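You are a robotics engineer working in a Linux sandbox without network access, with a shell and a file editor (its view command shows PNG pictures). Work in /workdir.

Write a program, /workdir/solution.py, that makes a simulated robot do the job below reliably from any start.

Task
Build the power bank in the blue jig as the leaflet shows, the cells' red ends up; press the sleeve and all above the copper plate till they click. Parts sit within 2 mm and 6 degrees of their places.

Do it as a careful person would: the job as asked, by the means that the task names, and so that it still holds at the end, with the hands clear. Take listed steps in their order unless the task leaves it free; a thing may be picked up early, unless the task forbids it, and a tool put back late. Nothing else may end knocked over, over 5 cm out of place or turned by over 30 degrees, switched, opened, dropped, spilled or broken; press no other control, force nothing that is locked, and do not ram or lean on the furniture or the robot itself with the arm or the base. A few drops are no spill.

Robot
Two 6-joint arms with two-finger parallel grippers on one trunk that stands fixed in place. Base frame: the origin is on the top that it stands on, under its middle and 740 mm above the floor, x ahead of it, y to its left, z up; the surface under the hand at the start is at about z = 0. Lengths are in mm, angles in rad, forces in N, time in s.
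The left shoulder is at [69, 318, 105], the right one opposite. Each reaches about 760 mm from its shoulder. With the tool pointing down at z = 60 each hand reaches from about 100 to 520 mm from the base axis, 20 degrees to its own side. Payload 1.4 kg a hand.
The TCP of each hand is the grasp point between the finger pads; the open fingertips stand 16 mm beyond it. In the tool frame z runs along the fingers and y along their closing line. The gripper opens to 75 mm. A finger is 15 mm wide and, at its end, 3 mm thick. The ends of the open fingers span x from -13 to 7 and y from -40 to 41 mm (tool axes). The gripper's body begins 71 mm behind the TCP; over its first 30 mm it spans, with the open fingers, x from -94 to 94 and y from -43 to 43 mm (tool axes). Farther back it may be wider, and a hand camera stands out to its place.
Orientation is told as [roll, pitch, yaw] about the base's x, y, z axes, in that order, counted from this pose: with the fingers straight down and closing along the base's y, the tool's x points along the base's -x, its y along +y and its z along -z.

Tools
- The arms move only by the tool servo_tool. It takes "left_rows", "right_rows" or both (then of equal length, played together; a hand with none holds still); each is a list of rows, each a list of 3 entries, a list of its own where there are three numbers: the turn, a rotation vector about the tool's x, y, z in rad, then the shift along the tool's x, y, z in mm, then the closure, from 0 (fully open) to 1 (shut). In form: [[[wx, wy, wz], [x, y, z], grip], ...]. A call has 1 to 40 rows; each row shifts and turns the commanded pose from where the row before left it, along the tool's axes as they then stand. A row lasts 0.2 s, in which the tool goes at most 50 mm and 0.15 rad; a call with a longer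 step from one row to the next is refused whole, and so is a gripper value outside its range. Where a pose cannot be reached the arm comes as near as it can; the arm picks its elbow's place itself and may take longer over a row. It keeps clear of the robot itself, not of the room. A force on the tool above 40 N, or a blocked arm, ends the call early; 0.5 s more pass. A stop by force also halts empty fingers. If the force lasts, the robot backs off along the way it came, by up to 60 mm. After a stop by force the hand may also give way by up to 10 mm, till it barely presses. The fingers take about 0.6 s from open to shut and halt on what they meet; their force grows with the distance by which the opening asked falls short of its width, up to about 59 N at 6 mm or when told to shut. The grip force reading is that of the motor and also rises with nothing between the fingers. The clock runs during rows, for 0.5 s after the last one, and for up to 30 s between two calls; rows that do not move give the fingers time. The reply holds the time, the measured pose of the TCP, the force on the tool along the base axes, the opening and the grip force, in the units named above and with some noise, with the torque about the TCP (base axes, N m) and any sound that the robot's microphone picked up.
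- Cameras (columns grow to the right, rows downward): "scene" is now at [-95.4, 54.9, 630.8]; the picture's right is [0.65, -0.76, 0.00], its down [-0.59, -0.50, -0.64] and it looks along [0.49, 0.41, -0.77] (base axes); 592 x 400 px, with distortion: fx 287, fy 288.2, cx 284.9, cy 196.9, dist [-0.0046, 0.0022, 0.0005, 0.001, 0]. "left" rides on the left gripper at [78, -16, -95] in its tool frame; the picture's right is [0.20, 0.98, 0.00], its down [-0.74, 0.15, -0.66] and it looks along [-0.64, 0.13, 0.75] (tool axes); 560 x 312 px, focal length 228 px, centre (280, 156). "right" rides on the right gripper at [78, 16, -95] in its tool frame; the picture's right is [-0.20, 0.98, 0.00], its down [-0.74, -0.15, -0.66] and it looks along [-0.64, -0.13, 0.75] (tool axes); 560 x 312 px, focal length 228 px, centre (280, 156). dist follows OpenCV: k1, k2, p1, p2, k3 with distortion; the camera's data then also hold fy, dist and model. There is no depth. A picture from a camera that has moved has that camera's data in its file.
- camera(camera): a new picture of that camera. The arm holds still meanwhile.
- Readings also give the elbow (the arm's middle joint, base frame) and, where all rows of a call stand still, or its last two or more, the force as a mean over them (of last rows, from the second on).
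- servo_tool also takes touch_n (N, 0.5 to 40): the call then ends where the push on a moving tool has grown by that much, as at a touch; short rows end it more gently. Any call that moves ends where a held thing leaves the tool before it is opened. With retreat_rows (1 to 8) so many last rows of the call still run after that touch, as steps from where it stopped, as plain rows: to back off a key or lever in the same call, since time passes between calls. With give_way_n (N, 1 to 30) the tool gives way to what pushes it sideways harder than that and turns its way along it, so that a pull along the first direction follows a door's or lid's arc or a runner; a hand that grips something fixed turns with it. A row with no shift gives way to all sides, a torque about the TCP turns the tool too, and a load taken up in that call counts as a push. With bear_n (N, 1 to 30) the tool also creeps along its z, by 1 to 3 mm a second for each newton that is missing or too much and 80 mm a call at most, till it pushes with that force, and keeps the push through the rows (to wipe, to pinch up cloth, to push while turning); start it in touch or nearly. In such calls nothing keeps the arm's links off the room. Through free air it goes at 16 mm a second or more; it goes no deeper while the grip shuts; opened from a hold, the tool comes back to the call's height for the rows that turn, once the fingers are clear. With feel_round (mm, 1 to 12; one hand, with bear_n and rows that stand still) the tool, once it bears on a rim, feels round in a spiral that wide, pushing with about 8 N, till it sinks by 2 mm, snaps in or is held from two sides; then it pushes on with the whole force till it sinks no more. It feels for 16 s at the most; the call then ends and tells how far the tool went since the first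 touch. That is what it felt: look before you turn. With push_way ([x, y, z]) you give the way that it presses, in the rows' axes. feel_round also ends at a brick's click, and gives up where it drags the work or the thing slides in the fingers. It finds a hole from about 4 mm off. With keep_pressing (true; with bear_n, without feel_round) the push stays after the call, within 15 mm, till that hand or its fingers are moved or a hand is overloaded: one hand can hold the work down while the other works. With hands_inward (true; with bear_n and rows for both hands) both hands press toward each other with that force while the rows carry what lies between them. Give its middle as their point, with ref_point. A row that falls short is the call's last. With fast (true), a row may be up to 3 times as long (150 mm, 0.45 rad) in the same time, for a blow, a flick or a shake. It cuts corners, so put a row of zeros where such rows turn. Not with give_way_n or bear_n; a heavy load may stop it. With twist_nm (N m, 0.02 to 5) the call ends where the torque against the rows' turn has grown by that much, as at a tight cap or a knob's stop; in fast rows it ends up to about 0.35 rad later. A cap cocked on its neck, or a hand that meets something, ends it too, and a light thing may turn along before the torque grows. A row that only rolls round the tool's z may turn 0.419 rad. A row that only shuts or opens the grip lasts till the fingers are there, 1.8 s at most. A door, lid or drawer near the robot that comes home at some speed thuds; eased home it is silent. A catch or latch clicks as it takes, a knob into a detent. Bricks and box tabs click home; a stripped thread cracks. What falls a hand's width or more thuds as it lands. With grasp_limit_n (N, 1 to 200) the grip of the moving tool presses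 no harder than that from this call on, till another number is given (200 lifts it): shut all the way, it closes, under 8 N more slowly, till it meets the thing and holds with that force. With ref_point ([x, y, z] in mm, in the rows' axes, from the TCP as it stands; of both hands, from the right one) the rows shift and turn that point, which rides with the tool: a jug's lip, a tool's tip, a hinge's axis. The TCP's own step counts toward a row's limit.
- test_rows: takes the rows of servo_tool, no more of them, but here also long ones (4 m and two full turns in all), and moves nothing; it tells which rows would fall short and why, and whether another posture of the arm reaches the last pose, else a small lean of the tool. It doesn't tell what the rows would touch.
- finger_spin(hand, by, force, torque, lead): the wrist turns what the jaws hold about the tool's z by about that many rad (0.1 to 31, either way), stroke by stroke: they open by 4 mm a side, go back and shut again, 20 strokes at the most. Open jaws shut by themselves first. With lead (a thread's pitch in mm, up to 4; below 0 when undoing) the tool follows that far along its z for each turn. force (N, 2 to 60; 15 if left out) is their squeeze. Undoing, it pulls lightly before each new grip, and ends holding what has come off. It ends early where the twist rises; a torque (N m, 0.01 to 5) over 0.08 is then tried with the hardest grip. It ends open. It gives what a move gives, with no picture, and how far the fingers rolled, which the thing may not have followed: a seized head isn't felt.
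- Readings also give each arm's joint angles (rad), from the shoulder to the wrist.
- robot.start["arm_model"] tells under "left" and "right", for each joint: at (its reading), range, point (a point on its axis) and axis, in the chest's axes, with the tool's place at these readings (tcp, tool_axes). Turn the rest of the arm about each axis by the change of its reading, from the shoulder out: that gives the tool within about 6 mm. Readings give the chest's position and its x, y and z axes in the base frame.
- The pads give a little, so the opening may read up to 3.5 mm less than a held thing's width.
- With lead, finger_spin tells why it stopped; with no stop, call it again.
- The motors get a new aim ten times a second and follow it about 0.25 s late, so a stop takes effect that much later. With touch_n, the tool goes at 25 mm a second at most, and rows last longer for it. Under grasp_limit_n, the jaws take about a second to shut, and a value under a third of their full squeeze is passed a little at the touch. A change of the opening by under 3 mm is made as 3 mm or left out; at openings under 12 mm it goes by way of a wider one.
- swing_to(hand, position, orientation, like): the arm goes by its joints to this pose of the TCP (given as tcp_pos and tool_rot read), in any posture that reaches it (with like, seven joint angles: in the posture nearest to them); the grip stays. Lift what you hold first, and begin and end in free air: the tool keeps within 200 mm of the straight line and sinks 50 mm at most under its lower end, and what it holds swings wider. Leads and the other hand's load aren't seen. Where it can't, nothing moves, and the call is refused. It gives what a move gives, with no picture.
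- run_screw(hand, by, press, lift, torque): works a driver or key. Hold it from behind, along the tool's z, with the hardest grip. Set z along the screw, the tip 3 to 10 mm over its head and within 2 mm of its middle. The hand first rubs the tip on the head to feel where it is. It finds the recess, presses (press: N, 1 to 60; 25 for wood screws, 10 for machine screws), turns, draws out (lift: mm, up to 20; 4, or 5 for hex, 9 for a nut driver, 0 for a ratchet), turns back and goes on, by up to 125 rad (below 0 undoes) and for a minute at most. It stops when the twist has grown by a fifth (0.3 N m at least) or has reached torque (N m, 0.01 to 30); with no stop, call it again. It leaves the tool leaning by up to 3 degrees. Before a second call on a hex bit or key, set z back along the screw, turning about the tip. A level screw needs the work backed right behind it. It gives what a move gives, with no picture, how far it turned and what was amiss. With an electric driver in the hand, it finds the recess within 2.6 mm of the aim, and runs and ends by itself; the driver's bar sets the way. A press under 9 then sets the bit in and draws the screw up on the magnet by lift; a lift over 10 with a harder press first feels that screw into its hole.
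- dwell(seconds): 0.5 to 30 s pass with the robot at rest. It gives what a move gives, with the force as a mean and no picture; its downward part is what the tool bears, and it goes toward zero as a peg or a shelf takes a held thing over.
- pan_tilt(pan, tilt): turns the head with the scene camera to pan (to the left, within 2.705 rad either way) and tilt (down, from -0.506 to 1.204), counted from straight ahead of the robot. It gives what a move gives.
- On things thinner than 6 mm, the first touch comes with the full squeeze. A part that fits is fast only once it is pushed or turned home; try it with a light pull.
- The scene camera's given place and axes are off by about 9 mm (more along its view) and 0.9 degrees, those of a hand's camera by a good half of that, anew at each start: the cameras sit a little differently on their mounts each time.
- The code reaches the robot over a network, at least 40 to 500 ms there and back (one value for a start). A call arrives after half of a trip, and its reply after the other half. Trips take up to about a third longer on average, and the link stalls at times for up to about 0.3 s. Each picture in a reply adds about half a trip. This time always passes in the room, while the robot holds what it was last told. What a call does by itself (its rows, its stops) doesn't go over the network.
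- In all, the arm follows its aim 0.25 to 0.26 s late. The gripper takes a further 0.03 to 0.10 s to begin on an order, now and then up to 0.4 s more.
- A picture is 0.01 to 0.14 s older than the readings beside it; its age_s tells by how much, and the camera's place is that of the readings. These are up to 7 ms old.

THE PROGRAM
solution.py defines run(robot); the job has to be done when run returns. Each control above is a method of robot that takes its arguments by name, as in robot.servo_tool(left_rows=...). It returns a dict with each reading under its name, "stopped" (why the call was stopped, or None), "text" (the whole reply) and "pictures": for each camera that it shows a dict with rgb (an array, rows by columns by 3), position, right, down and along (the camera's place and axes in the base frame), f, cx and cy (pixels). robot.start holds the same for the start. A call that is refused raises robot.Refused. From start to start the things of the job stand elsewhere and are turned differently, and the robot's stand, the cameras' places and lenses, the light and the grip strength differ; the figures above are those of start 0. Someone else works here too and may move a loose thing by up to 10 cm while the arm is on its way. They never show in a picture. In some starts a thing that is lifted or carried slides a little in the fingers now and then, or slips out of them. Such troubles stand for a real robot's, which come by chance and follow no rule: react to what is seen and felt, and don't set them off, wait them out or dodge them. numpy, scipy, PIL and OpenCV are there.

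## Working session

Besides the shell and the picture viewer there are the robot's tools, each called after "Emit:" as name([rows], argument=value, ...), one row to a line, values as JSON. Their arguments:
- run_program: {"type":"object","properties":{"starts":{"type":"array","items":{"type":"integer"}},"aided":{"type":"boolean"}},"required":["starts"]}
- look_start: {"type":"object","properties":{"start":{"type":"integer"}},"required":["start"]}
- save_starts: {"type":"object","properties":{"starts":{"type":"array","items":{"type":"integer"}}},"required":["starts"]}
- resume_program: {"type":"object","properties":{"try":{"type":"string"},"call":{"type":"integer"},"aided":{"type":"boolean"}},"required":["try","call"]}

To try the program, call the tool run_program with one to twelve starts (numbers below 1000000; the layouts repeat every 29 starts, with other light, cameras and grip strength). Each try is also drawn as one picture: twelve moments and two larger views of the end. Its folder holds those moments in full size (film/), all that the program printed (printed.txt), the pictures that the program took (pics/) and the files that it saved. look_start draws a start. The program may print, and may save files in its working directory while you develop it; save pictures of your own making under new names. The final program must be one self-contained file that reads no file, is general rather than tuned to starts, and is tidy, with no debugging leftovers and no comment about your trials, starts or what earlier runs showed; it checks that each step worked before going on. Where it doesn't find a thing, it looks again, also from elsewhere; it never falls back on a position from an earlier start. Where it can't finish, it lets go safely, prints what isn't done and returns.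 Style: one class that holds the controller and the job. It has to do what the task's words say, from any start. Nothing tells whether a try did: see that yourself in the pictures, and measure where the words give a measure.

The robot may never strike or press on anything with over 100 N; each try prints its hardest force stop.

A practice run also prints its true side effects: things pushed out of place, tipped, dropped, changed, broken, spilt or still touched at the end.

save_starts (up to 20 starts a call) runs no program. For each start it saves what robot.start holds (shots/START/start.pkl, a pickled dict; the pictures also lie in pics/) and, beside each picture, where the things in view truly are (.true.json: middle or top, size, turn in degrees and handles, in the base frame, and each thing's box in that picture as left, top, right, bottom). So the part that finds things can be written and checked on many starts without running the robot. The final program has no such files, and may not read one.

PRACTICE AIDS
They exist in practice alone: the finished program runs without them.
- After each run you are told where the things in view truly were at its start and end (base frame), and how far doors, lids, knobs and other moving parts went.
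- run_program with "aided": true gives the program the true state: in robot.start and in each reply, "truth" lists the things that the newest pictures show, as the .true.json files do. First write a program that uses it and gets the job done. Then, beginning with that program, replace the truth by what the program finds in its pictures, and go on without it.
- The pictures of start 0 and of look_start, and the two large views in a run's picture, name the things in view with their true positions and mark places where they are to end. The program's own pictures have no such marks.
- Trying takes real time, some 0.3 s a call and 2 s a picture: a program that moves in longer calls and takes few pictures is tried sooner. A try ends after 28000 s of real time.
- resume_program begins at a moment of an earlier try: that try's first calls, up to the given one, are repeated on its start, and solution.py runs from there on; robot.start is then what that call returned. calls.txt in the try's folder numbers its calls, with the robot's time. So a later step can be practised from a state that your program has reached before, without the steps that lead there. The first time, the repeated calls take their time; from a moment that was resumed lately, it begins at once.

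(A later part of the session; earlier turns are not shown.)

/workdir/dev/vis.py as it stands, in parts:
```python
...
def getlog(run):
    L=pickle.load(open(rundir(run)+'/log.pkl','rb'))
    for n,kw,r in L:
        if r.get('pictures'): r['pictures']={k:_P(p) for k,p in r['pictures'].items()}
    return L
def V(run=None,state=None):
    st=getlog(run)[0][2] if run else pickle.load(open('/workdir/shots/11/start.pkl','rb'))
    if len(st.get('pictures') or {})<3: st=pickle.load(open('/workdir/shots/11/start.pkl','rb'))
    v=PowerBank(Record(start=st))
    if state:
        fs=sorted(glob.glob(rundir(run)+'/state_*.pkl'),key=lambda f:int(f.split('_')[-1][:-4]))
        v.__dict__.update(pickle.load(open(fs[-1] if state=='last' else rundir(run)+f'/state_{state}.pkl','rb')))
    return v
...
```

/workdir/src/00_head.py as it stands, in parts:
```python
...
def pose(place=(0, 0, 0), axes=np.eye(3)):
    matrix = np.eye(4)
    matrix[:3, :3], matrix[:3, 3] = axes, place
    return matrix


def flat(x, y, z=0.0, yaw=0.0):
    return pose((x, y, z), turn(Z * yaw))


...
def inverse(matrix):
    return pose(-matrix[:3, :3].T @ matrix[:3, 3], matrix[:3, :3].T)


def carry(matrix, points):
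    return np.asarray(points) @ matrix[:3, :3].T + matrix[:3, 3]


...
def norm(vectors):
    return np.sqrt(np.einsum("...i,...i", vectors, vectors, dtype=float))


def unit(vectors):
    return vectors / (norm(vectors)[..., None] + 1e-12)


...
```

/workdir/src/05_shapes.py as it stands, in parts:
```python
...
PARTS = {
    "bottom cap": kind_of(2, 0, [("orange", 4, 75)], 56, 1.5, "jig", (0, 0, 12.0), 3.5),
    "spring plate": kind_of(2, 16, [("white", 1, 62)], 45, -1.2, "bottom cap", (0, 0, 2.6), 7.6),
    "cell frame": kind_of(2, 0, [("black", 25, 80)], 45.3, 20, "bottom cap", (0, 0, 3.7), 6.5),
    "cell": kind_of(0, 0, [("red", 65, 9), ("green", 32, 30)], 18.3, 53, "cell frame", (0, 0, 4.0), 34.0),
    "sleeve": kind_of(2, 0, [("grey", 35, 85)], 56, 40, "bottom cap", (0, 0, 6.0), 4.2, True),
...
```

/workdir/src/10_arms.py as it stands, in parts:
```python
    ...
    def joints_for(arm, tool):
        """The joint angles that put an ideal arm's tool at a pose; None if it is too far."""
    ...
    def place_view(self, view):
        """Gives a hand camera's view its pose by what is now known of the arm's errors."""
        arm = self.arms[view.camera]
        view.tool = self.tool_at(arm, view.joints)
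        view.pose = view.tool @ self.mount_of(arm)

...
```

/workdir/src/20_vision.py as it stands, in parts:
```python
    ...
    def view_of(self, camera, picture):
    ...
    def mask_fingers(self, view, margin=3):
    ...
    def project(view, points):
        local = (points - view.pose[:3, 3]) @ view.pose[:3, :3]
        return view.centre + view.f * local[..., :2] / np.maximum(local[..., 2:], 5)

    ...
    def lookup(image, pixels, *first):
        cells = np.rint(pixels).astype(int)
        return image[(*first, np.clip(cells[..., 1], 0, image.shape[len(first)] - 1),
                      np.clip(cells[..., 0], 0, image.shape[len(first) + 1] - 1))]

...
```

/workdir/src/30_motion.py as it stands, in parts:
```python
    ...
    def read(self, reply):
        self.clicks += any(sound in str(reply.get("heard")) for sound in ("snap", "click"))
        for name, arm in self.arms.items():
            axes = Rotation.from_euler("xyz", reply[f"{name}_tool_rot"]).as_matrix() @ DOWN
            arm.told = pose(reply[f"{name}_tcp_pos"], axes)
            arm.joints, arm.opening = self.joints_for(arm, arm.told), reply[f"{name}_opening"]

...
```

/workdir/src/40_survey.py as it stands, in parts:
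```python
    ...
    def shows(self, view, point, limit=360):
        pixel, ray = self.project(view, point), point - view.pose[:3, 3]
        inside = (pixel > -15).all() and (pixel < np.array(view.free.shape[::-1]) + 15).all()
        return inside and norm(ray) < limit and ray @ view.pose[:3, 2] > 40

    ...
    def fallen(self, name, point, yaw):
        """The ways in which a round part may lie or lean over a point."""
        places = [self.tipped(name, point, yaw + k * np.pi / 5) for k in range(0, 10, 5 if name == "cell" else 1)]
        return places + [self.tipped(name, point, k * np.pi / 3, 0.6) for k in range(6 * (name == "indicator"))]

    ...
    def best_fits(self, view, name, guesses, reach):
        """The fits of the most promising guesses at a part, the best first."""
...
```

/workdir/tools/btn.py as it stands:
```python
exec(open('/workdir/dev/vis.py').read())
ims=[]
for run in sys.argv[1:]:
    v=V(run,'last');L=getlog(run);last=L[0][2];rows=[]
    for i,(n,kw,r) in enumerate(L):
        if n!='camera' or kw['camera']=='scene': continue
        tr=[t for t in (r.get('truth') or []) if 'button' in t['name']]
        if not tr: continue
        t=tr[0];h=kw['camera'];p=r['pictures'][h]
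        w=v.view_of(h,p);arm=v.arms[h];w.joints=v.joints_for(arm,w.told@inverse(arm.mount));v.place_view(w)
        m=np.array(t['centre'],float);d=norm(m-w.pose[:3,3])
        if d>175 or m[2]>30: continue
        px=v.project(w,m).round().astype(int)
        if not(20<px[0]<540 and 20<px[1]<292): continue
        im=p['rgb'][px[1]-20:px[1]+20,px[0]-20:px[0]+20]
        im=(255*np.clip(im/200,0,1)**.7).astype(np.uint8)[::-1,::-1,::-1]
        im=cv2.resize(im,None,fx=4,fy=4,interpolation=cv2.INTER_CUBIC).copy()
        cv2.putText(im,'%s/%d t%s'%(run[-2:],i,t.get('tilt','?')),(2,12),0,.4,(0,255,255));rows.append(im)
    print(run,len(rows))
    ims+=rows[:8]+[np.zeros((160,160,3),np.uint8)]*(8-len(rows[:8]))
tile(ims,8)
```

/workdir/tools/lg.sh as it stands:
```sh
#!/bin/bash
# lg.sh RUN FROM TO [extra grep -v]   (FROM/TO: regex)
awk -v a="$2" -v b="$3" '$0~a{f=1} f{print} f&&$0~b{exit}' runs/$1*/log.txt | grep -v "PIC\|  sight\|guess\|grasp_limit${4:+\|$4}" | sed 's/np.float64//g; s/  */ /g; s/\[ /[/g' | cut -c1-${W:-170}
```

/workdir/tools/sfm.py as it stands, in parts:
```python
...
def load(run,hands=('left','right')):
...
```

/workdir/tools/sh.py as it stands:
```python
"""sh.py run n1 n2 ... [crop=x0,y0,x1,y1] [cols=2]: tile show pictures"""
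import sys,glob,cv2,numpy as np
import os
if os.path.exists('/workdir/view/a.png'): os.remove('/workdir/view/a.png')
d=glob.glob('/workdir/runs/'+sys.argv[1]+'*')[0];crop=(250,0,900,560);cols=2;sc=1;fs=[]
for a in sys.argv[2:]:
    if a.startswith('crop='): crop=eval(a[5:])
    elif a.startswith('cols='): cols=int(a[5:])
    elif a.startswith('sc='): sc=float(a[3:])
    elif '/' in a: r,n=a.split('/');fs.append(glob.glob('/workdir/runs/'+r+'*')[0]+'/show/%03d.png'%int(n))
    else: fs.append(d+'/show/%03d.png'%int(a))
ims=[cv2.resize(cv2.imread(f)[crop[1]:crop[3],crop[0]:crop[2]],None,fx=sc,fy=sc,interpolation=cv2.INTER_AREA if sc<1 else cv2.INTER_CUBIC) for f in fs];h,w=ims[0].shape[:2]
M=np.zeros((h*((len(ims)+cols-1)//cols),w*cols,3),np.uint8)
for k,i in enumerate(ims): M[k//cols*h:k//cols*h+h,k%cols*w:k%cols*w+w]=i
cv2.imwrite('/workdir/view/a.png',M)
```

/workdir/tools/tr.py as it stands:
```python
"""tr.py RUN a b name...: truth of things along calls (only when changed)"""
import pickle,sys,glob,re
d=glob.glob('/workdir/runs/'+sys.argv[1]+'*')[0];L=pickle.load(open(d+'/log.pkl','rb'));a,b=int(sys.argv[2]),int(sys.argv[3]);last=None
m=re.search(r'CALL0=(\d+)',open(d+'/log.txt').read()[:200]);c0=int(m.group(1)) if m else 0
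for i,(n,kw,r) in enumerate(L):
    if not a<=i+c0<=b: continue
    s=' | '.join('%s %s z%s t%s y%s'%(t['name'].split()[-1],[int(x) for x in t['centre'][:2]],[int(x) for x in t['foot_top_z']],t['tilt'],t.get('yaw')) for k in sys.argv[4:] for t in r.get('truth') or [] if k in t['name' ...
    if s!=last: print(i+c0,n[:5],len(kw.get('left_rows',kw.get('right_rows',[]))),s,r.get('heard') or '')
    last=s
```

```bash
cd /workdir && sed -i 's/cut -c1/sed -E "s,([0-9]\\.[0-9]{2})[0-9]+,\\1,g; s,array,,g" | cut -c1/' tools/lg.sh; W=150 tools/lg.sh 024_start40 "built board" "built indicator" "land\|stack\|explore\|press\|rub\|touch\|MARK\|down" | cut -c1-130 | head -70
```

```text
SHIFT button [256.03 -309.47 5.39] ('right', (17.98), ([318.4 , -33.37, 4.85]), (6.12e-17), ([-0.95, 0. , -0.31]))
 stands 0.69 0.77 -1.0 [(0.76, -1.0), (0.7, 1.0), (0.69, 1.0), (0.68, 1.0), (0.77, -1.0), (0.71, 1.0), (0.5, 0.1), (0.3, -0.2)]
 spot button 0.64 1.0 [3.92 -0.17 -1.15 -0.52 -0.02 -0.53]
 spot button 0.59 1.0 [-5.68 1.21 -1.75 -1.18 0.74 -0.54]
 ground 1.52 0.91 0.24 0.91
 load button 0.46 18 [-0.07 0.41 -0.28 -1.29 0.76 -0.18] wide 0.56 15 [0.05 -0.06 0.11 0.32 -0.07 -2.83]
 put 0.78
SHIFT button [319.91 -34.3 4.85] ('right', (8.90), ([318.4 , -33.37, 4.85]), (6.12e-17), ([-1., 0., -0.]))
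 stands 0.88 0.88 1.0 [(0.86, -1.0), (0.86, -1.0), (0.87, 1.0), (0.87, 1.0), (0.85, 1.0), (0.86, -1.0), (0.52, 0.0), (0.16, 0.0)]
 spot button 0.87 1.0 [2.56 -0.85 0.15 0.03 1.25 -2.78]
 spot button 0.78 1.0 [3.63 -0.56 -2.15 2.14 1.08 -4.48]
 ground 0.85 0.56 -1.0 0.56
 load button 0.05 12 [-0. 0.02 0.04 -2.92 -0.04 -1.22] wide 0.79 12 [0.04 0.2 -0.04 -3.66 0.79 -7.51]
 SLID
 put 7.57
 load button 0.85 13 [-0.02 0.06 0.05 -0.59 -0.09 0.7 ] wide 0.87 14 [-0.09 -0.01 -0.02 -1.61 -0.4 1.9 ]
 put 6.24
 load button 0.63 13 [-0.11 0.27 0.15 -0.33 -0.37 0.46] wide 0.76 13 [-0.08 0.3 0.07 -1.35 -0.24 1.6 ]
 put 7.24
 load button 0.84 13 [-0.04 0.27 0.13 -0.56 -0.13 0.72] wide 0.88 13 [-0.09 0.26 0.18 -1.68 -0.36 1.99]
 put 7.06
 load button 0.55 13 [-0.02 0.09 0.08 -0.55 -0.03 0.41] wide 0.72 13 [-0.07 0.3 0.17 -1.67 -0.24 1.89]
 put 6.9
 ABANDON
 #423 r n=1 {} pos [310.6, -4.5, 101.9] F [1.8, 1.7, -0.4] op 26.5 {'heard': 'thud'}
 NEW button 108 0.47 [256.21 -68.23 1.78] 0.0 []
 NEW torch 111 0.26 [232.85 -82.36 8.9 ] 0.0 [('torch', 100)]
 NEW torch 112 0.17 [233.69 -79.9 4.93] 0.0 [('torch', 111)]
 NEW torch 113 0.22 [232.02 -80.01 4.13] 0.0 [('torch', 112)]
SHIFT button [263.5 -71.76 4.19] ('right', (13.96), ([314.01, -40.98, 1.42]), (0.95), ([0.89, 0. , -0.45]))
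 NEW torch 116 0.41 [232.22 -82.02 7.61] 0.0 [('torch', 113)]
 stands 0.79 0.86 -1.0 [(0.8, 1.0), (0.86, -1.0), (0.79, 1.0), (0.79, -1.0), (0.79, -1.0), (0.81, 1.0), (0.79, 1.0), (0.42, -0.1)]
 spot button 0.74 1.0 [0.36 1. 0.19 -1.7 0.01 -0.28]
 spot button 0.79 1.0 [2.15 3.31 0.26 -2.38 -0.03 -0.8 ]
 ground 1.12 1.11 -0.77 1.11
 load button 0.5 27 [0.07 -0.08 -0.16 0.51 -0.04 0.32] wide 0.6 27 [0.09 -0.07 -0.19 -0.17 -0.21 1.3 ]
 put -0.82
PLAN button right 5.31 [312.32 -40.84 0. ] [0.14 0. -0.99] 27
 stands 0.7 0.71 1.0 [(0.7, 1.0), (0.26, 0.0), (0.22, 0.0), (0.15, 0.0), (0.71, 1.0), (0.3, 0.1), (0.3, 0.0), (0.31, 0.0)]
 spot button 0.82 1.0 [1.09 -2.96 0.58 -0.21 0.91 -0.93]
 spot button 0.56 1.0 [2.57 -4.21 -10.36 0.96 -0.09 -1.05]
 ground 4.0 0.36 -1.0 0.36
 load button 0.7 19 [-0.27 0.09 0.02 0.49 -0.67 0.08] wide 0.72 19 [-0.34 0.14 0.02 0.56 -0.68 0.17]
 load button 0.76 20 [-0.34 0.02 0.02 0.49 -0.27 0.45] wide 0.8 21 [0.08 -0.61 -0.06 -0.41 -0.42 1.88]
 #476 r n=3 {} pos [200.2, -6.8, 116.4] F [0.2, 0.7, 12.5] op 8.5 {'heard': 'snap'}
 check 0.88 0.88 41 [3.32 -2.24 0. -0. -0.04 0.97]
SHIFT torch [232.23 -75.58 9.47] ('right', (16.62), ([315.88, -55.78, 1.9 ]), (0.95), ([-0.74, 0. , -0.67]))
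 stands 0.14 0.42 -1.0 [(0.42, -1.0), (0.32, 1.0), (0.26, -0.3), (0.1, 0.2), (0.42, -1.0), (0.32, 1.0), (0.11, 1.0), (0.02, 0.0)]
 RIVAL
 MISSED torch 29.5
SHIFT torch [231.39 -89.98 5.5 ] ('right', (14.63), ([320.2 , -12.26, 6.5 ]), (6.12e-17), ([-0.95, 0. , 0.31]))
 stands 0.39 0.53 -1.0 [(0.52, -1.0), (0.36, -0.0), (0.37, -0.0), (0.38, 1.0), (0.53, -1.0), (0.24, 0.0), (0.24, 0.0), (0.39, 1.0)
 RIVAL
 MISSED torch 23.6
SHIFT torch [228.91 -74.34 5.5 ] ('right', (22.60), ([315.88, -55.78, 1.9 ]), (0.95), ([-0.74, 0. , -0.67]))
 stands 0.37 0.45 -1.0 [(0.45, -1.0), (0.38, 1.0), (0.23, -0.2), (0.16, 0.3), (0.44, -1.0), (0.38, 1.0), (0.22, -1.0), (0.27, 0.9)
 RIVAL
 MISSED torch 23.6
SHIFT torch [231.06 -87.82 5.5 ] ('right', (15.38), ([312. , -59.45, 6.5 ]), (6.12e-17), ([0.94, 0.34, 0. ]))
 stands 0.38 0.46 -1.0 [(0.39, 1.0), (0.28, -0.0), (0.46, -1.0), (0.32, 0.1), (0.32, 0.2), (0.46, -1.0), (0.31, 0.2), (0.39, 1.0)]
 RIVAL
 MISSED torch 23.6
SHIFT torch [227.16 -75.08 5.5 ] ('right', (26.32), ([314.12, -55.78, 1.9 ]), (0.95), ([0.89, 0. , -0.45]))
 stands 0.43 0.43 1.0 [(0.42, -1.0), (0.38, 0.0), (0.43, 1.0), (0.33, -0.0), (0.43, 1.0), (0.31, 0.0), (0.32, -0.1), (0.32, 0.0)]
 spot torch 0.51 0.83 [-4.13 -0.35 -0.04 -0.25 0.21 -0.24]
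 spot torch 0.61 1.0 [-4.73 -0.71 1.54 -0.56 -0. -0.72]
 ground 1.03 1.51 -1.0 1.51
 load torch 0.29 23 [-0.02 -0.14 0.03 -1.89 -0.01 -0.08] wide 0.65 37 [0.22 -0.06 -0.47 3.58 -0.48 3.55]
 SLID
 put -0.56
```

```bash
cd /workdir && sed -e "s/'button' in/'torch' in/; s/d>175/d>215/; s/rows\[:8\]+\[np.zeros((160,160,3),np.uint8)\]\*(8-len(rows\[:8\]))/rows[-16:]+[np.zeros((160,160,3),np.uint8)]*(-len(rows[-16:])%8)/; s/t.get('tilt','?')/'%s y%d'%(t['tilt'],t['yaw'])/" tools/btn.py > tools/torch.py; python tools/torch.py 024_start40 024_start48; python tools/tr.py 024_start40 385 424 button | cut -c1-90
```

```text
024_start40 10
024_start48 18
385 servo 16 cap [318,-42] z[-2,12] t90 y-31 
394 servo 1 cap [324,-38] z[1,15] t93 y-25 
395 servo 10 cap [324,-38] z[84,98] t93 y-25 
396 servo 5 cap [318,-35] z[86,100] t93 y-25 
398 servo 9 cap [317,-38] z[4,18] t94 y-22 
399 servo 5 cap [318,-39] z[1,15] t94 y-23 
400 servo 10 cap [319,-39] z[85,99] t94 y-22 
401 servo 5 cap [320,-41] z[89,103] t93 y-23 
402 camer 0 cap [320,-41] z[88,102] t93 y-23 
403 servo 8 cap [322,-42] z[5,19] t94 y-22 
404 servo 5 cap [323,-42] z[1,15] t94 y-22 
405 servo 10 cap [323,-42] z[85,99] t93 y-23 
406 servo 9 cap [316,-40] z[88,102] t94 y-52 
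408 servo 8 cap [318,-38] z[3,17] t94 y-51 
409 servo 5 cap [318,-38] z[1,15] t94 y-51 
410 servo 10 cap [318,-38] z[85,99] t94 y-51 
411 servo 9 cap [317,6] z[89,103] t94 y-21 
413 servo 8 cap [317,6] z[3,17] t94 y-21 
414 servo 5 cap [317,7] z[1,15] t94 y-21 
415 servo 10 cap [317,8] z[85,99] t94 y-20 
416 servo 9 cap [318,4] z[86,100] t94 y-52 
418 servo 8 cap [319,4] z[4,18] t94 y-52 
419 servo 5 cap [320,4] z[1,15] t94 y-51 
420 servo 10 cap [321,4] z[87,101] t94 y-51 
421 servo 18 cap [321,4] z[86,100] t94 y-51 
422 servo 2 cap [320,3] z[85,99] t94 y-51 
423 servo 1 cap [291,10] z[0,12] t97 y64 thud
424 servo 3 cap [258,-66] z[-2,12] t90 y-114 
```

View /workdir/view/a.png

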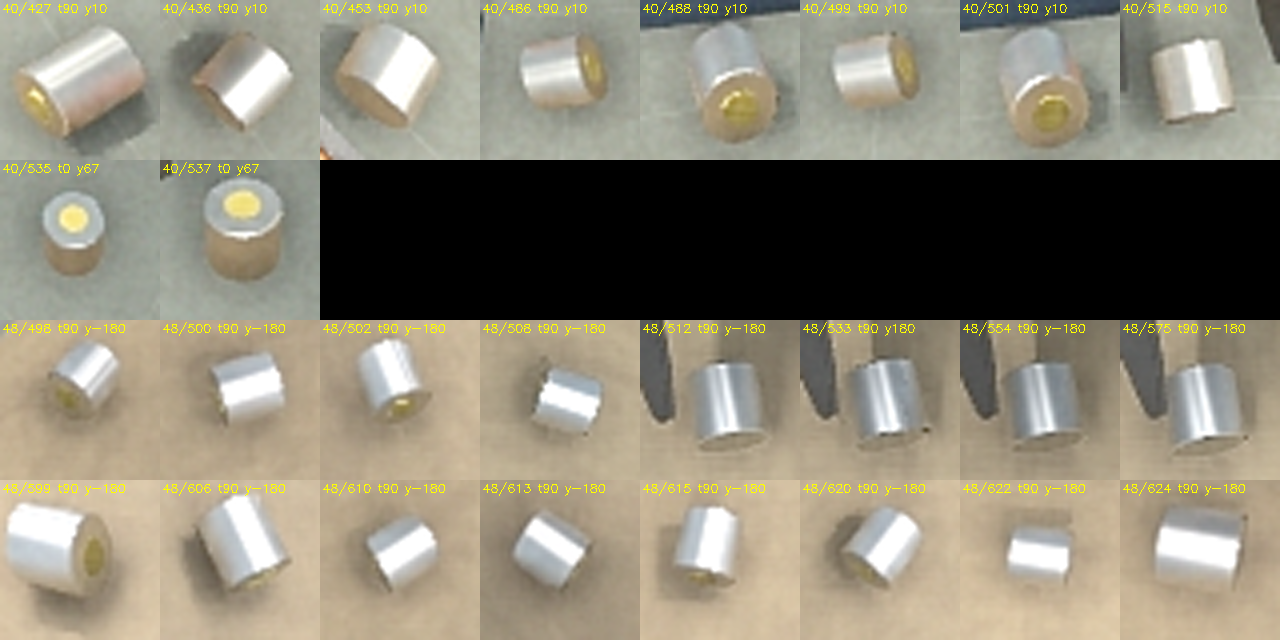

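```bash
cd /workdir && grep -n "def " src/20_vision.py | cut -c1-130 && awk '/def colour_map/,/def lookup/' src/20_vision.py | head -24 && awk '/def grade/,0' src/20_vision.py | head -48
```

```text
4:    def rim_of(layer):
16:    def model_of(self, layers):
51:    def skin_of(self, layer, top):
60:    def height_at(model, heights, points):
65:    def hides(self, name, place, eye, points):
83:    def finger_corners(opening):
88:    def finger_edges(self, opening):
100:    def edges_of(self, name, place, view):
107:    def own_edges(self, name, place, view):
136:    def view_of(self, camera, picture):
160:    def mask_fingers(self, view, margin=3):
171:    def project(view, points):
176:    def unproject(view, pixel, height):
181:    def lookup(image, pixels, *first):
187:    def likeness(tones, colour):
196:    def colour_map(self, view, colour):
207:    def edge_maps(view):
221:    def before(self, view, parts, place, others, reach):
223:        def ball(name, where):
227:        def hiding(ray, radius, target, size):
234:    def seen_edges(self, view, parts, place, others=()):
253:    def edge_offers(self, view, seen, reach):
272:    def slopes(view, seen, origin):
279:    def fit(self, view, parts, start, doubt, others=(), first=None, widths=(2.0, 1.0, 0.6)):
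304:    def search(self, view, parts, start, reach, swing, others=(), axes=np.eye(3)):
337:    def fill(self, view, name, place, others=()):
356:    def grade(self, view, parts, found, others=()):
362:    def locate(self, view, parts, start, doubt, reach, swing, others=()):
    def colour_map(self, view, colour):
        if colour not in view.maps:
            tones = view.tones
            if colour == "glint":
                light = np.uint8(np.clip(tones[::2, ::2, 2] * 80 + 128, 0, 255))
                round_about = cv2.resize(cv2.medianBlur(light, 21), view.free.shape[::-1]) / 80 - 1.6
                tones = tones - round_about[..., None] * (0, 0, 1, 0)
            view.maps[colour] = np.float32(self.likeness(tones, colour))
        return view.maps[colour]

    @staticmethod
    def edge_maps(view):
        """Edge strength in eight directions, widened by a pixel."""
        if "edges" not in view.maps:
            across, down = (cv2.Sobel(view.image, -1, *order) / 8 for order in ((1, 0), (0, 1)))
            light, maps = view.image.mean(2) + 30, []
            for angle in np.arange(8) * np.pi / 8:
                normal = norm(across * np.cos(angle) + down * np.sin(angle))
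                tangent = norm(down * np.cos(angle) - across * np.sin(angle))
                strength = np.float32(np.maximum(normal - tangent, 0) / light) ** 2
                strength = cv2.dilate(strength / (strength + EDGE ** 2), np.ones((3, 3)))
                maps.append(cv2.GaussianBlur(strength, (0, 0), 0.7))
            view.maps["edges"] = np.uint8(np.array(maps) * 255)
        return view.maps["edges"]
    def grade(self, view, parts, found, others=()):
        """Gives a fit its quality, from its edges and from the colours of its first part."""
        found.fill = self.fill(view, parts[0][0], found.pose @ parts[0][1], others)
        found.quality = found.score * found.fill ** 1.5 * min(1.0, found.count / 15)
        return found

    def locate(self, view, parts, start, doubt, reach, swing, others=()):
        """Searches round a pose and fits the most promising places; gives the best fit."""
        others = self.before(view, parts, start, others, reach)
        fits = [self.grade(view, parts, self.fit(view, parts, start, doubt, others, first), others)
                for _, first in self.search(view, parts, start, reach, swing, others) or [(0, start)]]
        return max(fits, key=lambda found: found.quality)
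```

```bash
cd /workdir && sed -n '16,58p;187,195p;337,355p' src/20_vision.py
```

```text
    def model_of(self, layers):
        """A shape's height map, for sight lines and clearances, and samples of its edges."""
        half = np.max([[abs(k.x) + k.length / 2, abs(k.y) + k.width / 2] for k in layers], 0) + 1
        heights = np.full(np.ceil(half[::-1] * 2 * GRID).astype(int), -1.0, np.float32)
        paints, rims, posts = np.full(heights.shape, 99, np.uint8), [], []
        for index, layer in enumerate(layers):
            points = self.rim_of(layer)
            polygon, colour = [np.int32(((points + half) * GRID - 0.5) * 16)], list(COLOURS).index(layer.colour)
            level = layer.high if layer.kind != "hole" else layer.low or -1
            if layer.kind != "mark" and level > heights[int((layer.y + half[1]) * GRID), int((layer.x + half[0]) * GRID)] or layer.kind == "hole":
                cv2.fillPoly(heights, polygon, level, shift=4)
            cv2.fillPoly(paints, polygon, 99 if layer.kind == "hole" and layer.length < 60 or level < 0 else colour, shift=4)
            sides = np.roll(points, -1, 0) - points
            normals = unit(sides[:, ::-1] * (1, -1)) * (-1 if layer.kind == "hole" else 1)
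            along = np.r_[0, np.cumsum(norm(sides))]
            count = int(max(12, along[-1] / SPACING))
            marks = (np.arange(count) + 0.5) * along[-1] / count
            side = np.searchsorted(along, marks) - 1
            places = points[side] + unit(sides[side]) * (marks - along[side])[:, None]
            outline = layer.kind != "hole" and (index == 0 or layer.colour != layers[0].colour)
            outline = outline and layer.colour not in ("steel", "wood")
            tags = [layer.low, layer.high, colour, outline, index]
            rims.append(np.c_[places, normals[side], np.tile(tags, (count, 1))])
            if layer.kind == "solid" and layer.high - layer.low > 3:
                posts.append(np.c_[points, normals, np.tile(tags, (len(points), 1)),
                                   np.roll(normals, 1, 0)])
        top, spots = max(k.high for k in layers), []
        for colour in np.setdiff1d(paints, 99):
            cells = np.argwhere(cv2.erode(np.uint8(paints == colour), np.ones((11, 11))))
            cells = cells[self.chance.permutation(len(cells))[:len(cells) // 400 + 16]]
            spots.append(np.c_[(cells[:, ::-1] + 0.5) / GRID - half, heights[tuple(cells.T)], np.full(len(cells), colour)])
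        return Record(half=half, top=top, heights=heights, inner=cv2.erode(heights, np.ones((4, 4))),
                      rims=np.vstack(rims), posts=np.vstack(posts or [np.zeros((0, 11))]),
                      spots=np.vstack(spots), radius=norm(half - 1), fair=0.2 + 0.9 / norm(half - 1), boxes=self.boxes_of(layers), skin=self.skin_of(layers[0], top))

    def skin_of(self, layer, top):
        """Points on the hull of a shape, for its clearance while it is carried."""
        corners = self.rim_of(layer)
        sides = zip(corners, np.roll(corners, -1, 0))
        rim = np.vstack([np.linspace(a, b, int(norm(b - a) / 8) + 1, endpoint=False) for a, b in sides])
        rim = rim[::2] if layer.length < 30 else rim
        return np.vstack([np.c_[rim, np.full(len(rim), z)] for z in np.linspace(layer.low, top, int(top / 25) + 2)])

    def likeness(tones, colour):
        """How well tones match a colour (a name or an array of indices), from 0 to 1."""
        ranges = COLOUR_TABLE[list(COLOURS).index(colour) if isinstance(colour, str) else colour]
        like = 1
        for index, soft in enumerate((0.08, 0.08, 0.25, 0.05)):
            tone, low, high = tones[..., index], ranges[..., index, 0], ranges[..., index, 1]
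            like = np.minimum(like, 1 - np.maximum(low - tone, tone - high) / soft)
        return np.maximum(like, 0)

    def fill(self, view, name, place, others=()):
        """How well the faces of a shape show their colours, from 0 to 1."""
        model, eye = self.models[name], carry(inverse(place), view.pose[:3, 3])
        scale = view.f / norm(eye)
        walls = model.rims[(model.rims[:, 8] == 0) & (model.rims[:, 6] != list(COLOURS).index("steel"))][::1 + int(model.radius / 20)]
        facing = (unit(eye - np.c_[walls[:, :2], walls[:, 5]])[:, :2] * walls[:, 2:4]).sum(1)
        walls = walls[(facing > 0.3) & (facing * (walls[:, 5] - walls[:, 4]) * scale > 4)]
        spots = np.vstack([np.c_[walls[:, :2], walls[:, 4:6] @ (1 - k, k), walls[:, 6]] for k in (0.4, 0.7)]
                          + [model.spots] * int(unit(eye - Z * model.top)[2] > 0.3))
        points = carry(place, spots[:, :3])
        pixels = self.project(view, points)
        shown = (self.lookup(view.free, pixels) > 0) & ((pixels > 0) & (pixels < view.free.shape[::-1])).all(1)
        for other, where in [(name, place)] + list(others):
            shown[shown] = ~self.hides(other, where, view.pose[:3, 3], points[shown])
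        colours = spots[shown, 3].astype(int)
        like = self.likeness(self.lookup(view.tones, pixels[shown]), colours)
        each = [like[colours == colour].mean() for colour in np.unique(colours) if (colours == colour).sum() > 5]
        return like.mean() * (0.4 + 0.6 * min(1.0, min(each) / 0.5)) if each else 0.8
```

```bash
cd /workdir && ls runs/024_start40/show | awk '$1+0>380 && $1+0<405' | xargs; python - <<'EOF'
import pickle,numpy as np
L=pickle.load(open('/workdir/runs/024_start40/log.pkl','rb'))
for i in range(387,398):
    n,kw,r=L[i];print(i,n[:6],len(kw.get('right_rows',[])),r.get('right_tcp_pos'),r.get('right_tool_rot'),r.get('right_opening'),r.get('right_force'))
EOF
python tools/sh.py 024_start40 388 397 crop=300,100,850,500
```

```text
386.png 388.png 397.png 402.png
387 servo_ 6 [319.0, -46.0, 40.3] [0.037, 0.002, 1.07] 25.6 [2.4, 3.6, 2.5]
388 camera 0 None None None None
389 servo_ 2 [318.1, -46.8, 25.5] [0.038, 0.009, 1.028] 25.6 [6.6, 5.7, 1.4]
390 servo_ 5 [319.0, -47.8, 16.5] [0.042, 0.005, 1.026] 25.6 [-0.5, 0.5, 3.7]
391 servo_ 2 [319.3, -48.5, 17.0] [0.044, 0.005, 1.021] 25.6 [0.4, 0.8, 0.6]
392 servo_ 2 [317.1, -48.5, 21.5] [0.044, 0.014, 1.026] 25.6 [4.5, 3.0, -2.6]
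393 servo_ 2 [318.3, -48.6, 18.5] [0.042, 0.009, 1.03] 25.6 [-0.4, -0.9, 0.5]
394 servo_ 1 [317.6, -49.4, 16.9] [0.044, 0.012, 1.03] 8.6 [0.8, 1.2, -0.7]
395 servo_ 10 [317.9, -51.0, 100.0] [0.046, 0.019, 1.028] 8.6 [0.2, -1.4, -0.6]
396 servo_ 5 [311.8, -46.4, 101.7] [0.042, 0.014, 1.033] 8.6 [3.1, 2.1, 0.9]
397 camera 0 None None None None
```

View /workdir/view/a.png

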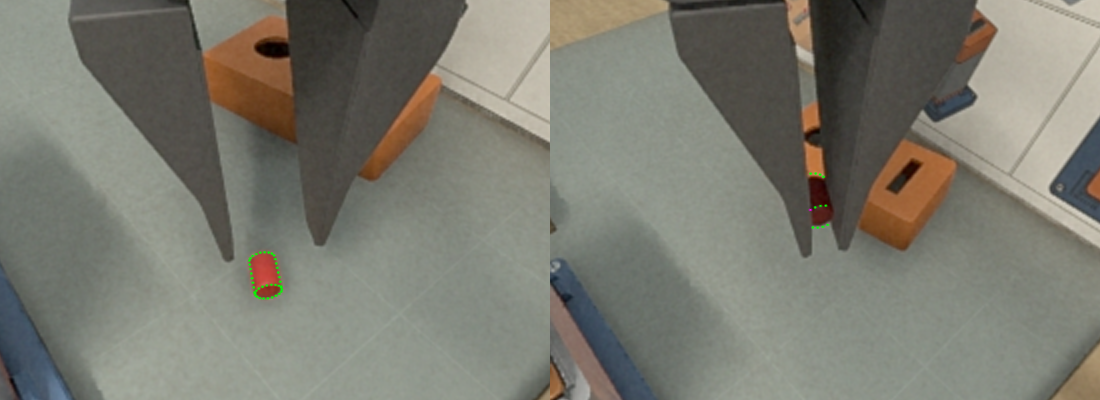

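```bash
cd /workdir && F="land\|stack\|explore\|press\|rub\|touch\|MARK\|down\|load\|check"; echo == 42; W=120 tools/lg.sh 024_start42 "built board" "built button" "$F" | head -40; echo == 35;  W=120 tools/lg.sh 024_start35 "surveyed" "built bottom" "$F" | head -44
```

```text
== 42
SHIFT button [155.6 99.65 5.5 ] ('right', (8.25), ([140.89, -138.16, 4.85]), (6.12e-17), ([-1., 0., -0.]))
 NEW button 103 0.29 [149.9 98.79 3.1 ] 0.0 [('button', 84)]
 MISSED button 26.9
 NEW button 106 0.44 [147.5 101.66 2.34] 0.0 [('button', 103)]
SHIFT button [155.78 99.28 5.74] ('left', (8.93), ([150. , 61.64, 4.85]), (6.12e-17), ([-1., 0., -0.]))
 stands 0.42 0.64 -1.0 [(0.44, 1.0), (0.64, -1.0), (0.44, 1.0), (0.33, 0.0), (0.63, -1.0), (0.47, -0.0), (0.44, 1.0), (0
 spot button 0.48 1.0 [-1.12 -14.58 0.4 1.67 -0.52 0.21]
 spot button 0.25 1.0 [0.63 6.68 0.34 -0.67 -1.03 -0.83]
 ground 3.35 1.82 1.5 1.82
 put 0.53
SHIFT button [149. 60.58 4.85] ('left', (13.61), ([149.01, -34.84, 1.42]), (0.95), ([0.89, 0. , -0.45]))
 stands 0.72 0.79 -1.0 [(0.79, -1.0), (0.7, 1.0), (0.7, 1.0), (0.45, -0.1), (0.78, -1.0), (0.69, 1.0), (0.49, -0.1), (0.
 spot button 0.67 1.0 [2.07 0.36 0.29 1.9 0.11 -2.4 ]
 spot button 0.7 1.0 [0.15 0.09 0.09 0.14 0.03 -0.96]
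 ground 0.89 3.27 -1.0 3.27
 put 1.82
PLAN button right 5.69 [151.34 -35.31 0. ] [0.14 0. -0.99] 27
 stands 0.4 0.41 1.0 [(0.4, 1.0), (0.23, -0.0), (0.24, -0.0), (0.09, 0.0), (0.41, 1.0), (0.25, -0.0), (0.13, 0.0), (0.27
 spot button 0.41 1.0 [2.17 -1.6 -0.62 0.3 1.03 -0.33]
 spot button 0.3 1.0 [2.44 -1.33 -6.17 -0.01 1.07 0.51]
 GONE button
 MISSED button 26.9
 NEW button 110 0.46 [155.53 -32.14 5.72] 1.0 []
PLAN button right 4.98 [152.26 -32.5 5.16] [0.14 0. -0.99] 27
 NEW button 112 1.01 [151.45 -32.69 12.25] 1.0 [('button', 110)]
 MISSED button 26.9
PLAN button right 5.25 [151.45 -32.69 5.45] [0.14 0. -0.99] 27
 stands 0.41 0.41 1.0 [(0.1, 1.0), (0.19, -0.0), (0.25, -0.0), (0.06, 0.0), (0.23, -0.0), (0.41, 1.0), (0.25, 0.0), (0.2
 spot button 0.4 1.0 [2.32 -0.19 -3.35 -0.67 0.54 0.14]
 spot button 0.28 1.0 [1.52 -0.38 -5.25 -0.07 -0.38 -0.82]
 GONE button
 MISSED button 26.9
 NEW button 113 0.5 [155.21 -27.45 6.4 ] 1.0 []
PLAN button right 5.54 [155.21 -27.45 -0.4 ] [0. 0. -1.] 27
 stands 0.45 0.6 1.0 [(0.51, 1.0), (0.25, -0.0), (0.25, -0.0), (0.04, 0.1), (0.6, 1.0), (0.26, 0.0), (0.17, 0.0), (0.07,
 spot button 0.68 1.0 [2.02 -1.47 -0.44 -0.9 -0.46 -1.33]
 spot button 0.33 1.0 [2.49 -2.06 2.75 -0.52 -0.75 -2.95]
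 ground 8.47 1.74 3.47 1.74
 #544 r n=3 {} pos [256.6, -56.1, 113.5] F [-0.7, 0.1, 13.8] op 8.5 {'heard': 'snap'}
== 35
SHIFT indicator [351.29 193.88 7.9 ] ('left', (14.62), ([120. , 110.88, 0. ]), (1.0), ([0., 0., -1.]))
 stands 0.28 0.28 0.98 [(0.22, 0.9), (0.25, 1.0), (0.06, 0.8), (0.07, 0.8), (0.2, 1.0), (0.24, 1.0), (0.07, 0.8), (0.02,
 spot indicator 0.29 1.0 [0.57 2.24 -0.86 -0.43 -0.26 -0.44]
 spot indicator 0.16 1.0 [8.95 4.88 0.21 -0.16 0.29 -0.73]
 GONE indicator
 MISSED indicator 37.0
PLAN bottom cap left 16.91 [355.57 193.85 -0.72] [0. 0. -1.] 22
 NEW indicator 88 0.14 [351.39 194.1 9.13] 0.81 []
 spot bottom cap 0.52 0.93 [0.01 0.05 -0.08 -0.56 -0.48 -0.15]
 BLOCKED
 MISSED bottom cap 22.1
SHIFT indicator [353.38 191.22 4.26] ('left', (17.77), ([120. , 110.88, 0. ]), (1.0), ([-0.28, 0. , -0.96]))
 NEW indicator 89 0.35 [351.23 195.01 8.41] 0.91 [('indicator', 88)]
 MISSED indicator 37.0
SHIFT indicator [353.02 193.33 2.94] ('left', (16.83), ([120. , 110.88, 0. ]), (1.0), ([-0.28, 0. , -0.96]))
 NEW indicator 91 0.18 [352.93 195.26 7.18] 0.85 [('indicator', 89)]
 NEW indicator 92 0.15 [351.46 195.59 9.91] 0.9 [('indicator', 91)]
 MISSED indicator 31.1
SHIFT indicator [353.51 193.88 4.53] ('left', (17.43), ([120. , 110.88, 0. ]), (1.0), ([0., 0., -1.]))
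 stands 0.38 0.39 0.98 [(0.26, 0.9), (0.26, 0.9), (0.1, 0.9), (0.16, 1.0), (0.39, 1.0), (0.21, 1.0), (0.09, 0.9), (0.26,
 spot indicator 0.46 0.86 [4.04 6.18 -1.2 0.32 -0.43 -1.35]
 spot indicator 0.42 0.89 [-2.38 -1. 0.64 1.03 -0.82 -2.32]
 ground 3.33 0.89 -1.0 0.89
 put 7.89
 put -1.23
SHIFT indicator [352.06 195.26 4.79] ('left', (19.22), ([165. , 560.88, 0. ]), (1.0), ([0., 0., -1.]))
 stands 0.27 0.35 0.98 [(0.28, 1.0), (0.26, 0.9), (0.11, 0.9), (0.14, 0.9), (0.16, 0.9), (0.35, 1.0), (0.12, 0.9)]
 spot indicator 0.44 0.83 [5.41 5.92 -1.08 1.15 -0.86 -2.07]
 spot indicator 0.42 0.88 [-0.26 -1.51 2.02 1.03 -0.86 -2.86]
 ground 2.27 0.02 -1.0 0.02
 put 6.82
 put -0.88
SHIFT indicator [352.46 193.08 4.89] ('left', (19.24), ([120. , 110.88, 0. ]), (1.0), ([0., 0., -1.]))
 stands 0.29 0.29 1.0 [(0.24, 0.9), (0.25, 0.9), (0.08, 0.9), (0.21, 1.0), (0.19, 1.0), (0.1, 0.9), (0.08, 0.9), (0.02, 
 spot indicator 0.42 0.83 [6.54 6.23 0.59 1.12 -0.67 -1.97]
 spot indicator 0.44 1.0 [-1.19 -1.72 3.44 0.63 -1.21 -2.43]
 ground 2.27 -0.15 -1.0 -0.15
 put 6.81
 put -1.34
SHIFT indicator [352.08 193.15 5.18] ('left', (19.85), ([165. , 560.88, 0. ]), (1.0), ([0.14, 0. , -0.99]))
 stands 0.33 0.33 0.98 [(0.31, 1.0), (0.21, 0.9), (0.1, 0.9), (0.02, 0.5), (0.17, 0.9), (0.16, 0.9), (0.06, 1.0), (0.03,
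 spot indicator 0.36 0.84 [8.28 13.93 1.56 1.13 -1.71 -2.13]
 spot indicator 0.42 0.86 [-0.94 0.91 2.2 4.69 -3.44 -3.2 ]
 ground -0.21 -2.47 -1.0 -1.03
```

```bash
cd /workdir && sed -n '136,158p' src/20_vision.py && cat > tools/smallq.py <<'EOF'
exec(open('/workdir/dev/vis.py').read())
name=sys.argv[1];key={'button':'button','torch':'torch','indicator':'indicator'}[name];data=[]
for run in sys.argv[2:]:
    v=V(run,'last');L=getlog(run);last=L[0][2];v.things=[t for t in v.things if t.built and t not in v.stack[1:]];v.casts={};out=[]
    for i,(n,kw,r) in enumerate(L):
        if 'clock' in r and n!='camera': last=r
        if n!='camera' or kw['camera']=='scene': continue
        h=kw['camera'];w=v.view_of(h,r['pictures'][h])
        tr=[t for t in (r.get('truth') or []) if key in t['name']]
        if not tr: continue
        t=tr[0];arm=v.arms[h];w.joints=v.joints_for(arm,w.told@inverse(arm.mount));w.opening=last[h+'_opening'];v.place_view(w);v.mask_fingers(w)
        m=np.array(t['centre'],float);d=norm(m-w.pose[:3,3])
        if d>235 or m[2]>20 or not v.shows(w,m): continue
        p=m*(1,1,0);g=[flat(*p)] if t['tilt']<15 or t['tilt']>165 else v.fallen(name,p,0)
        f=v.best_fits(w,name,[(x,0) for x in g],9)
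        if not f: continue
        f=f[0];top=v.models[name].top;ray=unit(w.pose[:3,3]-carry(f.pose,Z*top/2));c=ray@f.pose[:3,2]
        tone=lambda q:v.lookup(w.tones,v.project(w,carry(f.pose,np.array(q,float))))[...,:3].mean(0)
        e=top*(c>0);R=PARTS[name].width*.39
        mid=tone([(a,b,e) for a in(-1,0,1) for b in(-1,0,1)]);ring=tone([(R*np.cos(a),R*np.sin(a),e) for a in np.arange(12)*np.pi/6])
        out.append((i,int(d),t['tilt'],round(float(c),2),round(float(f.score),2),round(float(f.fill),2),mid.round(2),ring.round(2)))
    data+=[(run,)+o for o in out]
pickle.dump(data,open(f'/workdir/dev/q_{name}.pkl','wb'))
EOF
R=$(ls runs | grep ^024); (python tools/smallq.py button $R & python tools/smallq.py torch $R; wait) 2>&1 | tail -3; python - <<'EOF'
import pickle,numpy as np
np.set_printoptions(precision=2,suppress=True)
D=pickle.load(open('/workdir/dev/q_button.pkl','rb'))
for run in sorted({d[0] for d in D}):
    E=[d for d in D if d[0]==run];print(run[-2:],len(E),'score',np.percentile([d[5] for d in E],[10,50]),'fill',np.percentile([d[6] for d in E],[10,50]),'tone',np.percentile([d[7][:2] for d in E if abs(d[4])>.4] or [(0,0)],[0,100],axis=0).T.ravel())
EOF
```

```text
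    def view_of(self, camera, picture):
        rgb, f = np.asarray(picture["rgb"]), picture["f"]
        centre = np.array([picture["cx"], picture["cy"]]) - 0.5
        if "dist" in picture:
            lens = np.array([[f, 0, centre[0]], [0, picture["fy"], centre[1]], [0, 0, 1]])
            even = np.array([[f, 0, centre[0]], [0, f, centre[1]], [0, 0, 1]])
            rgb = cv2.undistort(rgb, lens, np.array(picture["dist"], float), None, even)
        image = cv2.GaussianBlur(rgb.astype(np.float32), (0, 0), 0.5)
        logs = np.log(cv2.GaussianBlur(image, (0, 0), 0.5) + 10)
        tones = np.dstack([logs[..., 0] - logs[..., 1], logs[..., 2] - logs[..., 1], logs.mean(2)])
        sample = tones[::3, ::3].reshape(-1, 3)
        casts = self.casts.setdefault(camera, [])
        wood = np.array([0.16, -0.29, 4.75])
        for _ in range(4):
            near = sample[(norm(sample[:, :2] - wood[:2]) < 0.11) & (sample[:, 2] > 3.9)]
            wood = np.median(near, 0) if len(near) > 300 else wood
        casts.append(wood)
        tones -= np.median(casts, 0) - (0.16, -0.29, 0)
        tones = np.dstack([tones, cv2.GaussianBlur(tones[..., 0] + tones[..., 1], (0, 0), 1.0)])
        left, _, right = np.linalg.svd(np.c_[picture["right"], picture["down"], picture["along"]])
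        told = pose(picture["position"], left @ right)
        return Record(camera=camera, image=image, tones=tones, f=f, centre=centre, told=told,
                      pose=told, free=np.ones(rgb.shape[:2], np.uint8), maps={}, seen=[], denied=[])
33 3 score [0.54 0.56] fill [1. 1.] tone [ 0.95  0.96 -0.39 -0.36]
35 7 score [0.65 0.81] fill [0.79 1.  ] tone [ 0.79  1.19 -0.3  -0.09]
40 14 score [0.78 0.84] fill [0.81 1.  ] tone [ 0.96  1.17 -0.29 -0.08]
42 31 score [0.5  0.68] fill [0.72 1.  ] tone [ 1.1   1.33 -0.5  -0.11]
46 14 score [0.62 0.76] fill [0.82 0.98] tone [ 0.89  1.28 -0.34 -0.12]
47 34 score [0.6  0.68] fill [0.68 0.81] tone [ 0.95  1.24 -0.28 -0.07]
48 12 score [0.61 0.72] fill [0.77 0.93] tone [ 0.76  1.18 -0.13 -0.08]
55 8 score [0.58 0.74] fill [0.95 0.97] tone [ 1.08  1.1  -0.31 -0.3 ]
```

```bash
cd /workdir && python - <<'EOF'
import pickle,numpy as np
np.set_printoptions(precision=2,suppress=True,linewidth=200)
D=pickle.load(open('/workdir/dev/q_torch.pkl','rb'))
for run in sorted({d[0] for d in D}):
    E=[d for d in D if d[0]==run and d[3]<15]
    if E: print(run[-2:],'up',len(E),'score',np.percentile([d[5] for d in E],[10,50]),'fill',np.percentile([d[6] for d in E],[10,50]),'mid b',np.percentile([d[7][1] for d in E],[0,50,100]),'ring b',np.percentile([d[8][1] for d in E],[0,50,100]))
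print([(d[0][-2:],d[1],d[2],d[4],float(round(d[7][1],2)),float(round(d[8][1],2))) for d in D if d[3]>15 and abs(d[4])>.42])
EOF
```

```text
33 up 1 score [0.81 0.81] fill [1. 1.] mid b [-0.5 -0.5 -0.5] ring b [-0.03 -0.03 -0.03]
35 up 2 score [0.73 0.76] fill [1. 1.] mid b [-0.59 -0.59 -0.59] ring b [-0.07 -0.06 -0.06]
40 up 3 score [0.71 0.77] fill [1. 1.] mid b [-0.65 -0.63 -0.59] ring b [-0.03 -0.02  0.  ]
42 up 5 score [0.57 0.62] fill [1. 1.] mid b [-0.65 -0.62 -0.53] ring b [-0.06 -0.02  0.  ]
46 up 29 score [0.55 0.6 ] fill [1. 1.] mid b [-0.67 -0.62 -0.55] ring b [-0.06 -0.01  0.01]
47 up 17 score [0.6  0.66] fill [1. 1.] mid b [-0.7  -0.66 -0.42] ring b [-0.06 -0.03  0.  ]
55 up 2 score [0.76 0.83] fill [1. 1.] mid b [-0.55 -0.53 -0.52] ring b [-0.02 -0.01 -0.01]
61 up 1 score [0.88 0.88] fill [1. 1.] mid b [-0.57 -0.57 -0.57] ring b [-0.02 -0.02 -0.02]
[('40', 72, 223, -0.67, -0.3199999928474426, -0.28999999165534973), ('40', 95, 229, -0.69, -0.6800000071525574, -0.27000001072883606), ('40', 488, 182, -0.74, -0.7599999904632568, -0.2800000011920929), ('40', 501, 179, -0.73, -0.75, -0.27000001072883606), ('48', 53, 231, -0.62, -0.27000001072883606, -0.23999999463558197), ('48', 491, 180, -0.48, -0.6200000047683716, -0.3400000035762787), ('48', 493, 166, -0.69, -0.7699999809265137, -0.41999998688697815), ('48', 498, 214, -0.55, -0.05999999865889549, -0.07000000029802322), ('48', 599, 181, -0.44, -0.6100000143051147, -0.33000001311302185), ('48', 601, 166, -0.71, -0.7599999904632568, -0.3799999952316284)]
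```

```bash
cd /workdir && ls tools dev | xargs | cut -c1-900; grep -l "plan_seating" tools/* dev/*.py; grep -h "check" runs/024*/log.txt | awk '{print $2,$3}' | sort -n | awk '{a[NR]=$0} END{print NR; for(i=1;i<=12;i++)printf "%s; ", a[i]}'; for f in runs/024*/log.txt; do awk '/check/{l=$0} /MARK.*built/{print $5,$6,l}' $f; done | sed 's/[][]/ /g' | awk '{n=$1; o=2; z=$NF; if(!(n in lo)||z<lo[n])lo[n]=z; if(!(n in hi)||z>hi[n])hi[n]=z; t=sqrt($(NF-5)^2+$(NF-4)^2); if(t>T[n])T[n]=t; d=sqrt($(NF-1)^2+$(NF-2)^2); if(d>D[n])D[n]=d; s=$(NF-8); q=$(NF-7); if(!(n in S)||s<S[n])S[n]=s; if(!(n in Q)||q<Q[n])Q[n]=q} END{for(n in lo)print n,"z",lo[n],hi[n],"tilt",T[n],"xy",D[n],"minscore",S[n],"minq",Q[n]}'
```

```text
dev: ba11.pkl base0.py body.pkl body2.pkl e1.py e2.py e3.py eba11.pkl eba11b.pkl exp_motion.py mask_left.png mask_right.png mixin.py q_button.pkl q_torch.pkl sfm11.pkl sfm12.pkl sfm16.pkl vis.py x_probe.py x_small.py tools: aimtruth.py armfit.py ba2.py body.py body2.py body3.py body4.py body5.py btn.py build.py calls.py cells.py cmd.py crop.py eba.py eba0.py fingerfit.py fingermask.py gt.py jerr.py kin0.py lg.sh mont.py ortho.py orthoshots.py plans.py rep.py rep4.sh rep5.sh replay.py segs.py sfm.py sh.py smallq.py sum.py tones.py torch.py tr.py truths.py walls.py z.py
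tools/plans.py
125
0.34 0.28; 0.34 0.29; 0.35 0.14; 0.38 0.08; 0.38 0.17; 0.41 0.32; 0.42 0.34; 0.42 0.36; 0.42 0.42; 0.43 0.37; 0.45 0.45; 0.47 0.41; board z -0.42 1.01 tilt 0.910824 xy 1.34332 minscore 0.6 minq 0.54
cell z -0.51 3.6 tilt 2.77723 xy 2.21551 minscore 0.48 minq 0.37
copper z -0.01 1.31 tilt 0.742496 xy 1.63982 minscore 0.66 minq 0.65
bottom z -2.14 1.2 tilt 4.34753 xy 1.99602 minscore 0.49 minq 0.49
port z 1.45 1.74 tilt 2.83298 xy 0.60531 minscore 0.93 minq 0.93
top z 0.52 0.83 tilt 1.07787 xy 0.588982 minscore 0.74 minq 0.74
torch z 1.06 1.17 tilt 1.53444 xy 0.340147 minscore 0.71 minq 0.71
spring z 0.33 1.66 tilt 1.0265 xy 0.65192 minscore 0.35 minq 0.08
button z 0.68 1.32 tilt 4.005 xy 0.573149 minscore 0.74 minq 0.74
indicator z -0.12 1.12 tilt 1.35181 xy 0.568243 minscore 0.42 minq 0.42
sleeve z 1.97 3.4 tilt 0.700643 xy 1.07378 minscore 0.34 minq 0.28
```

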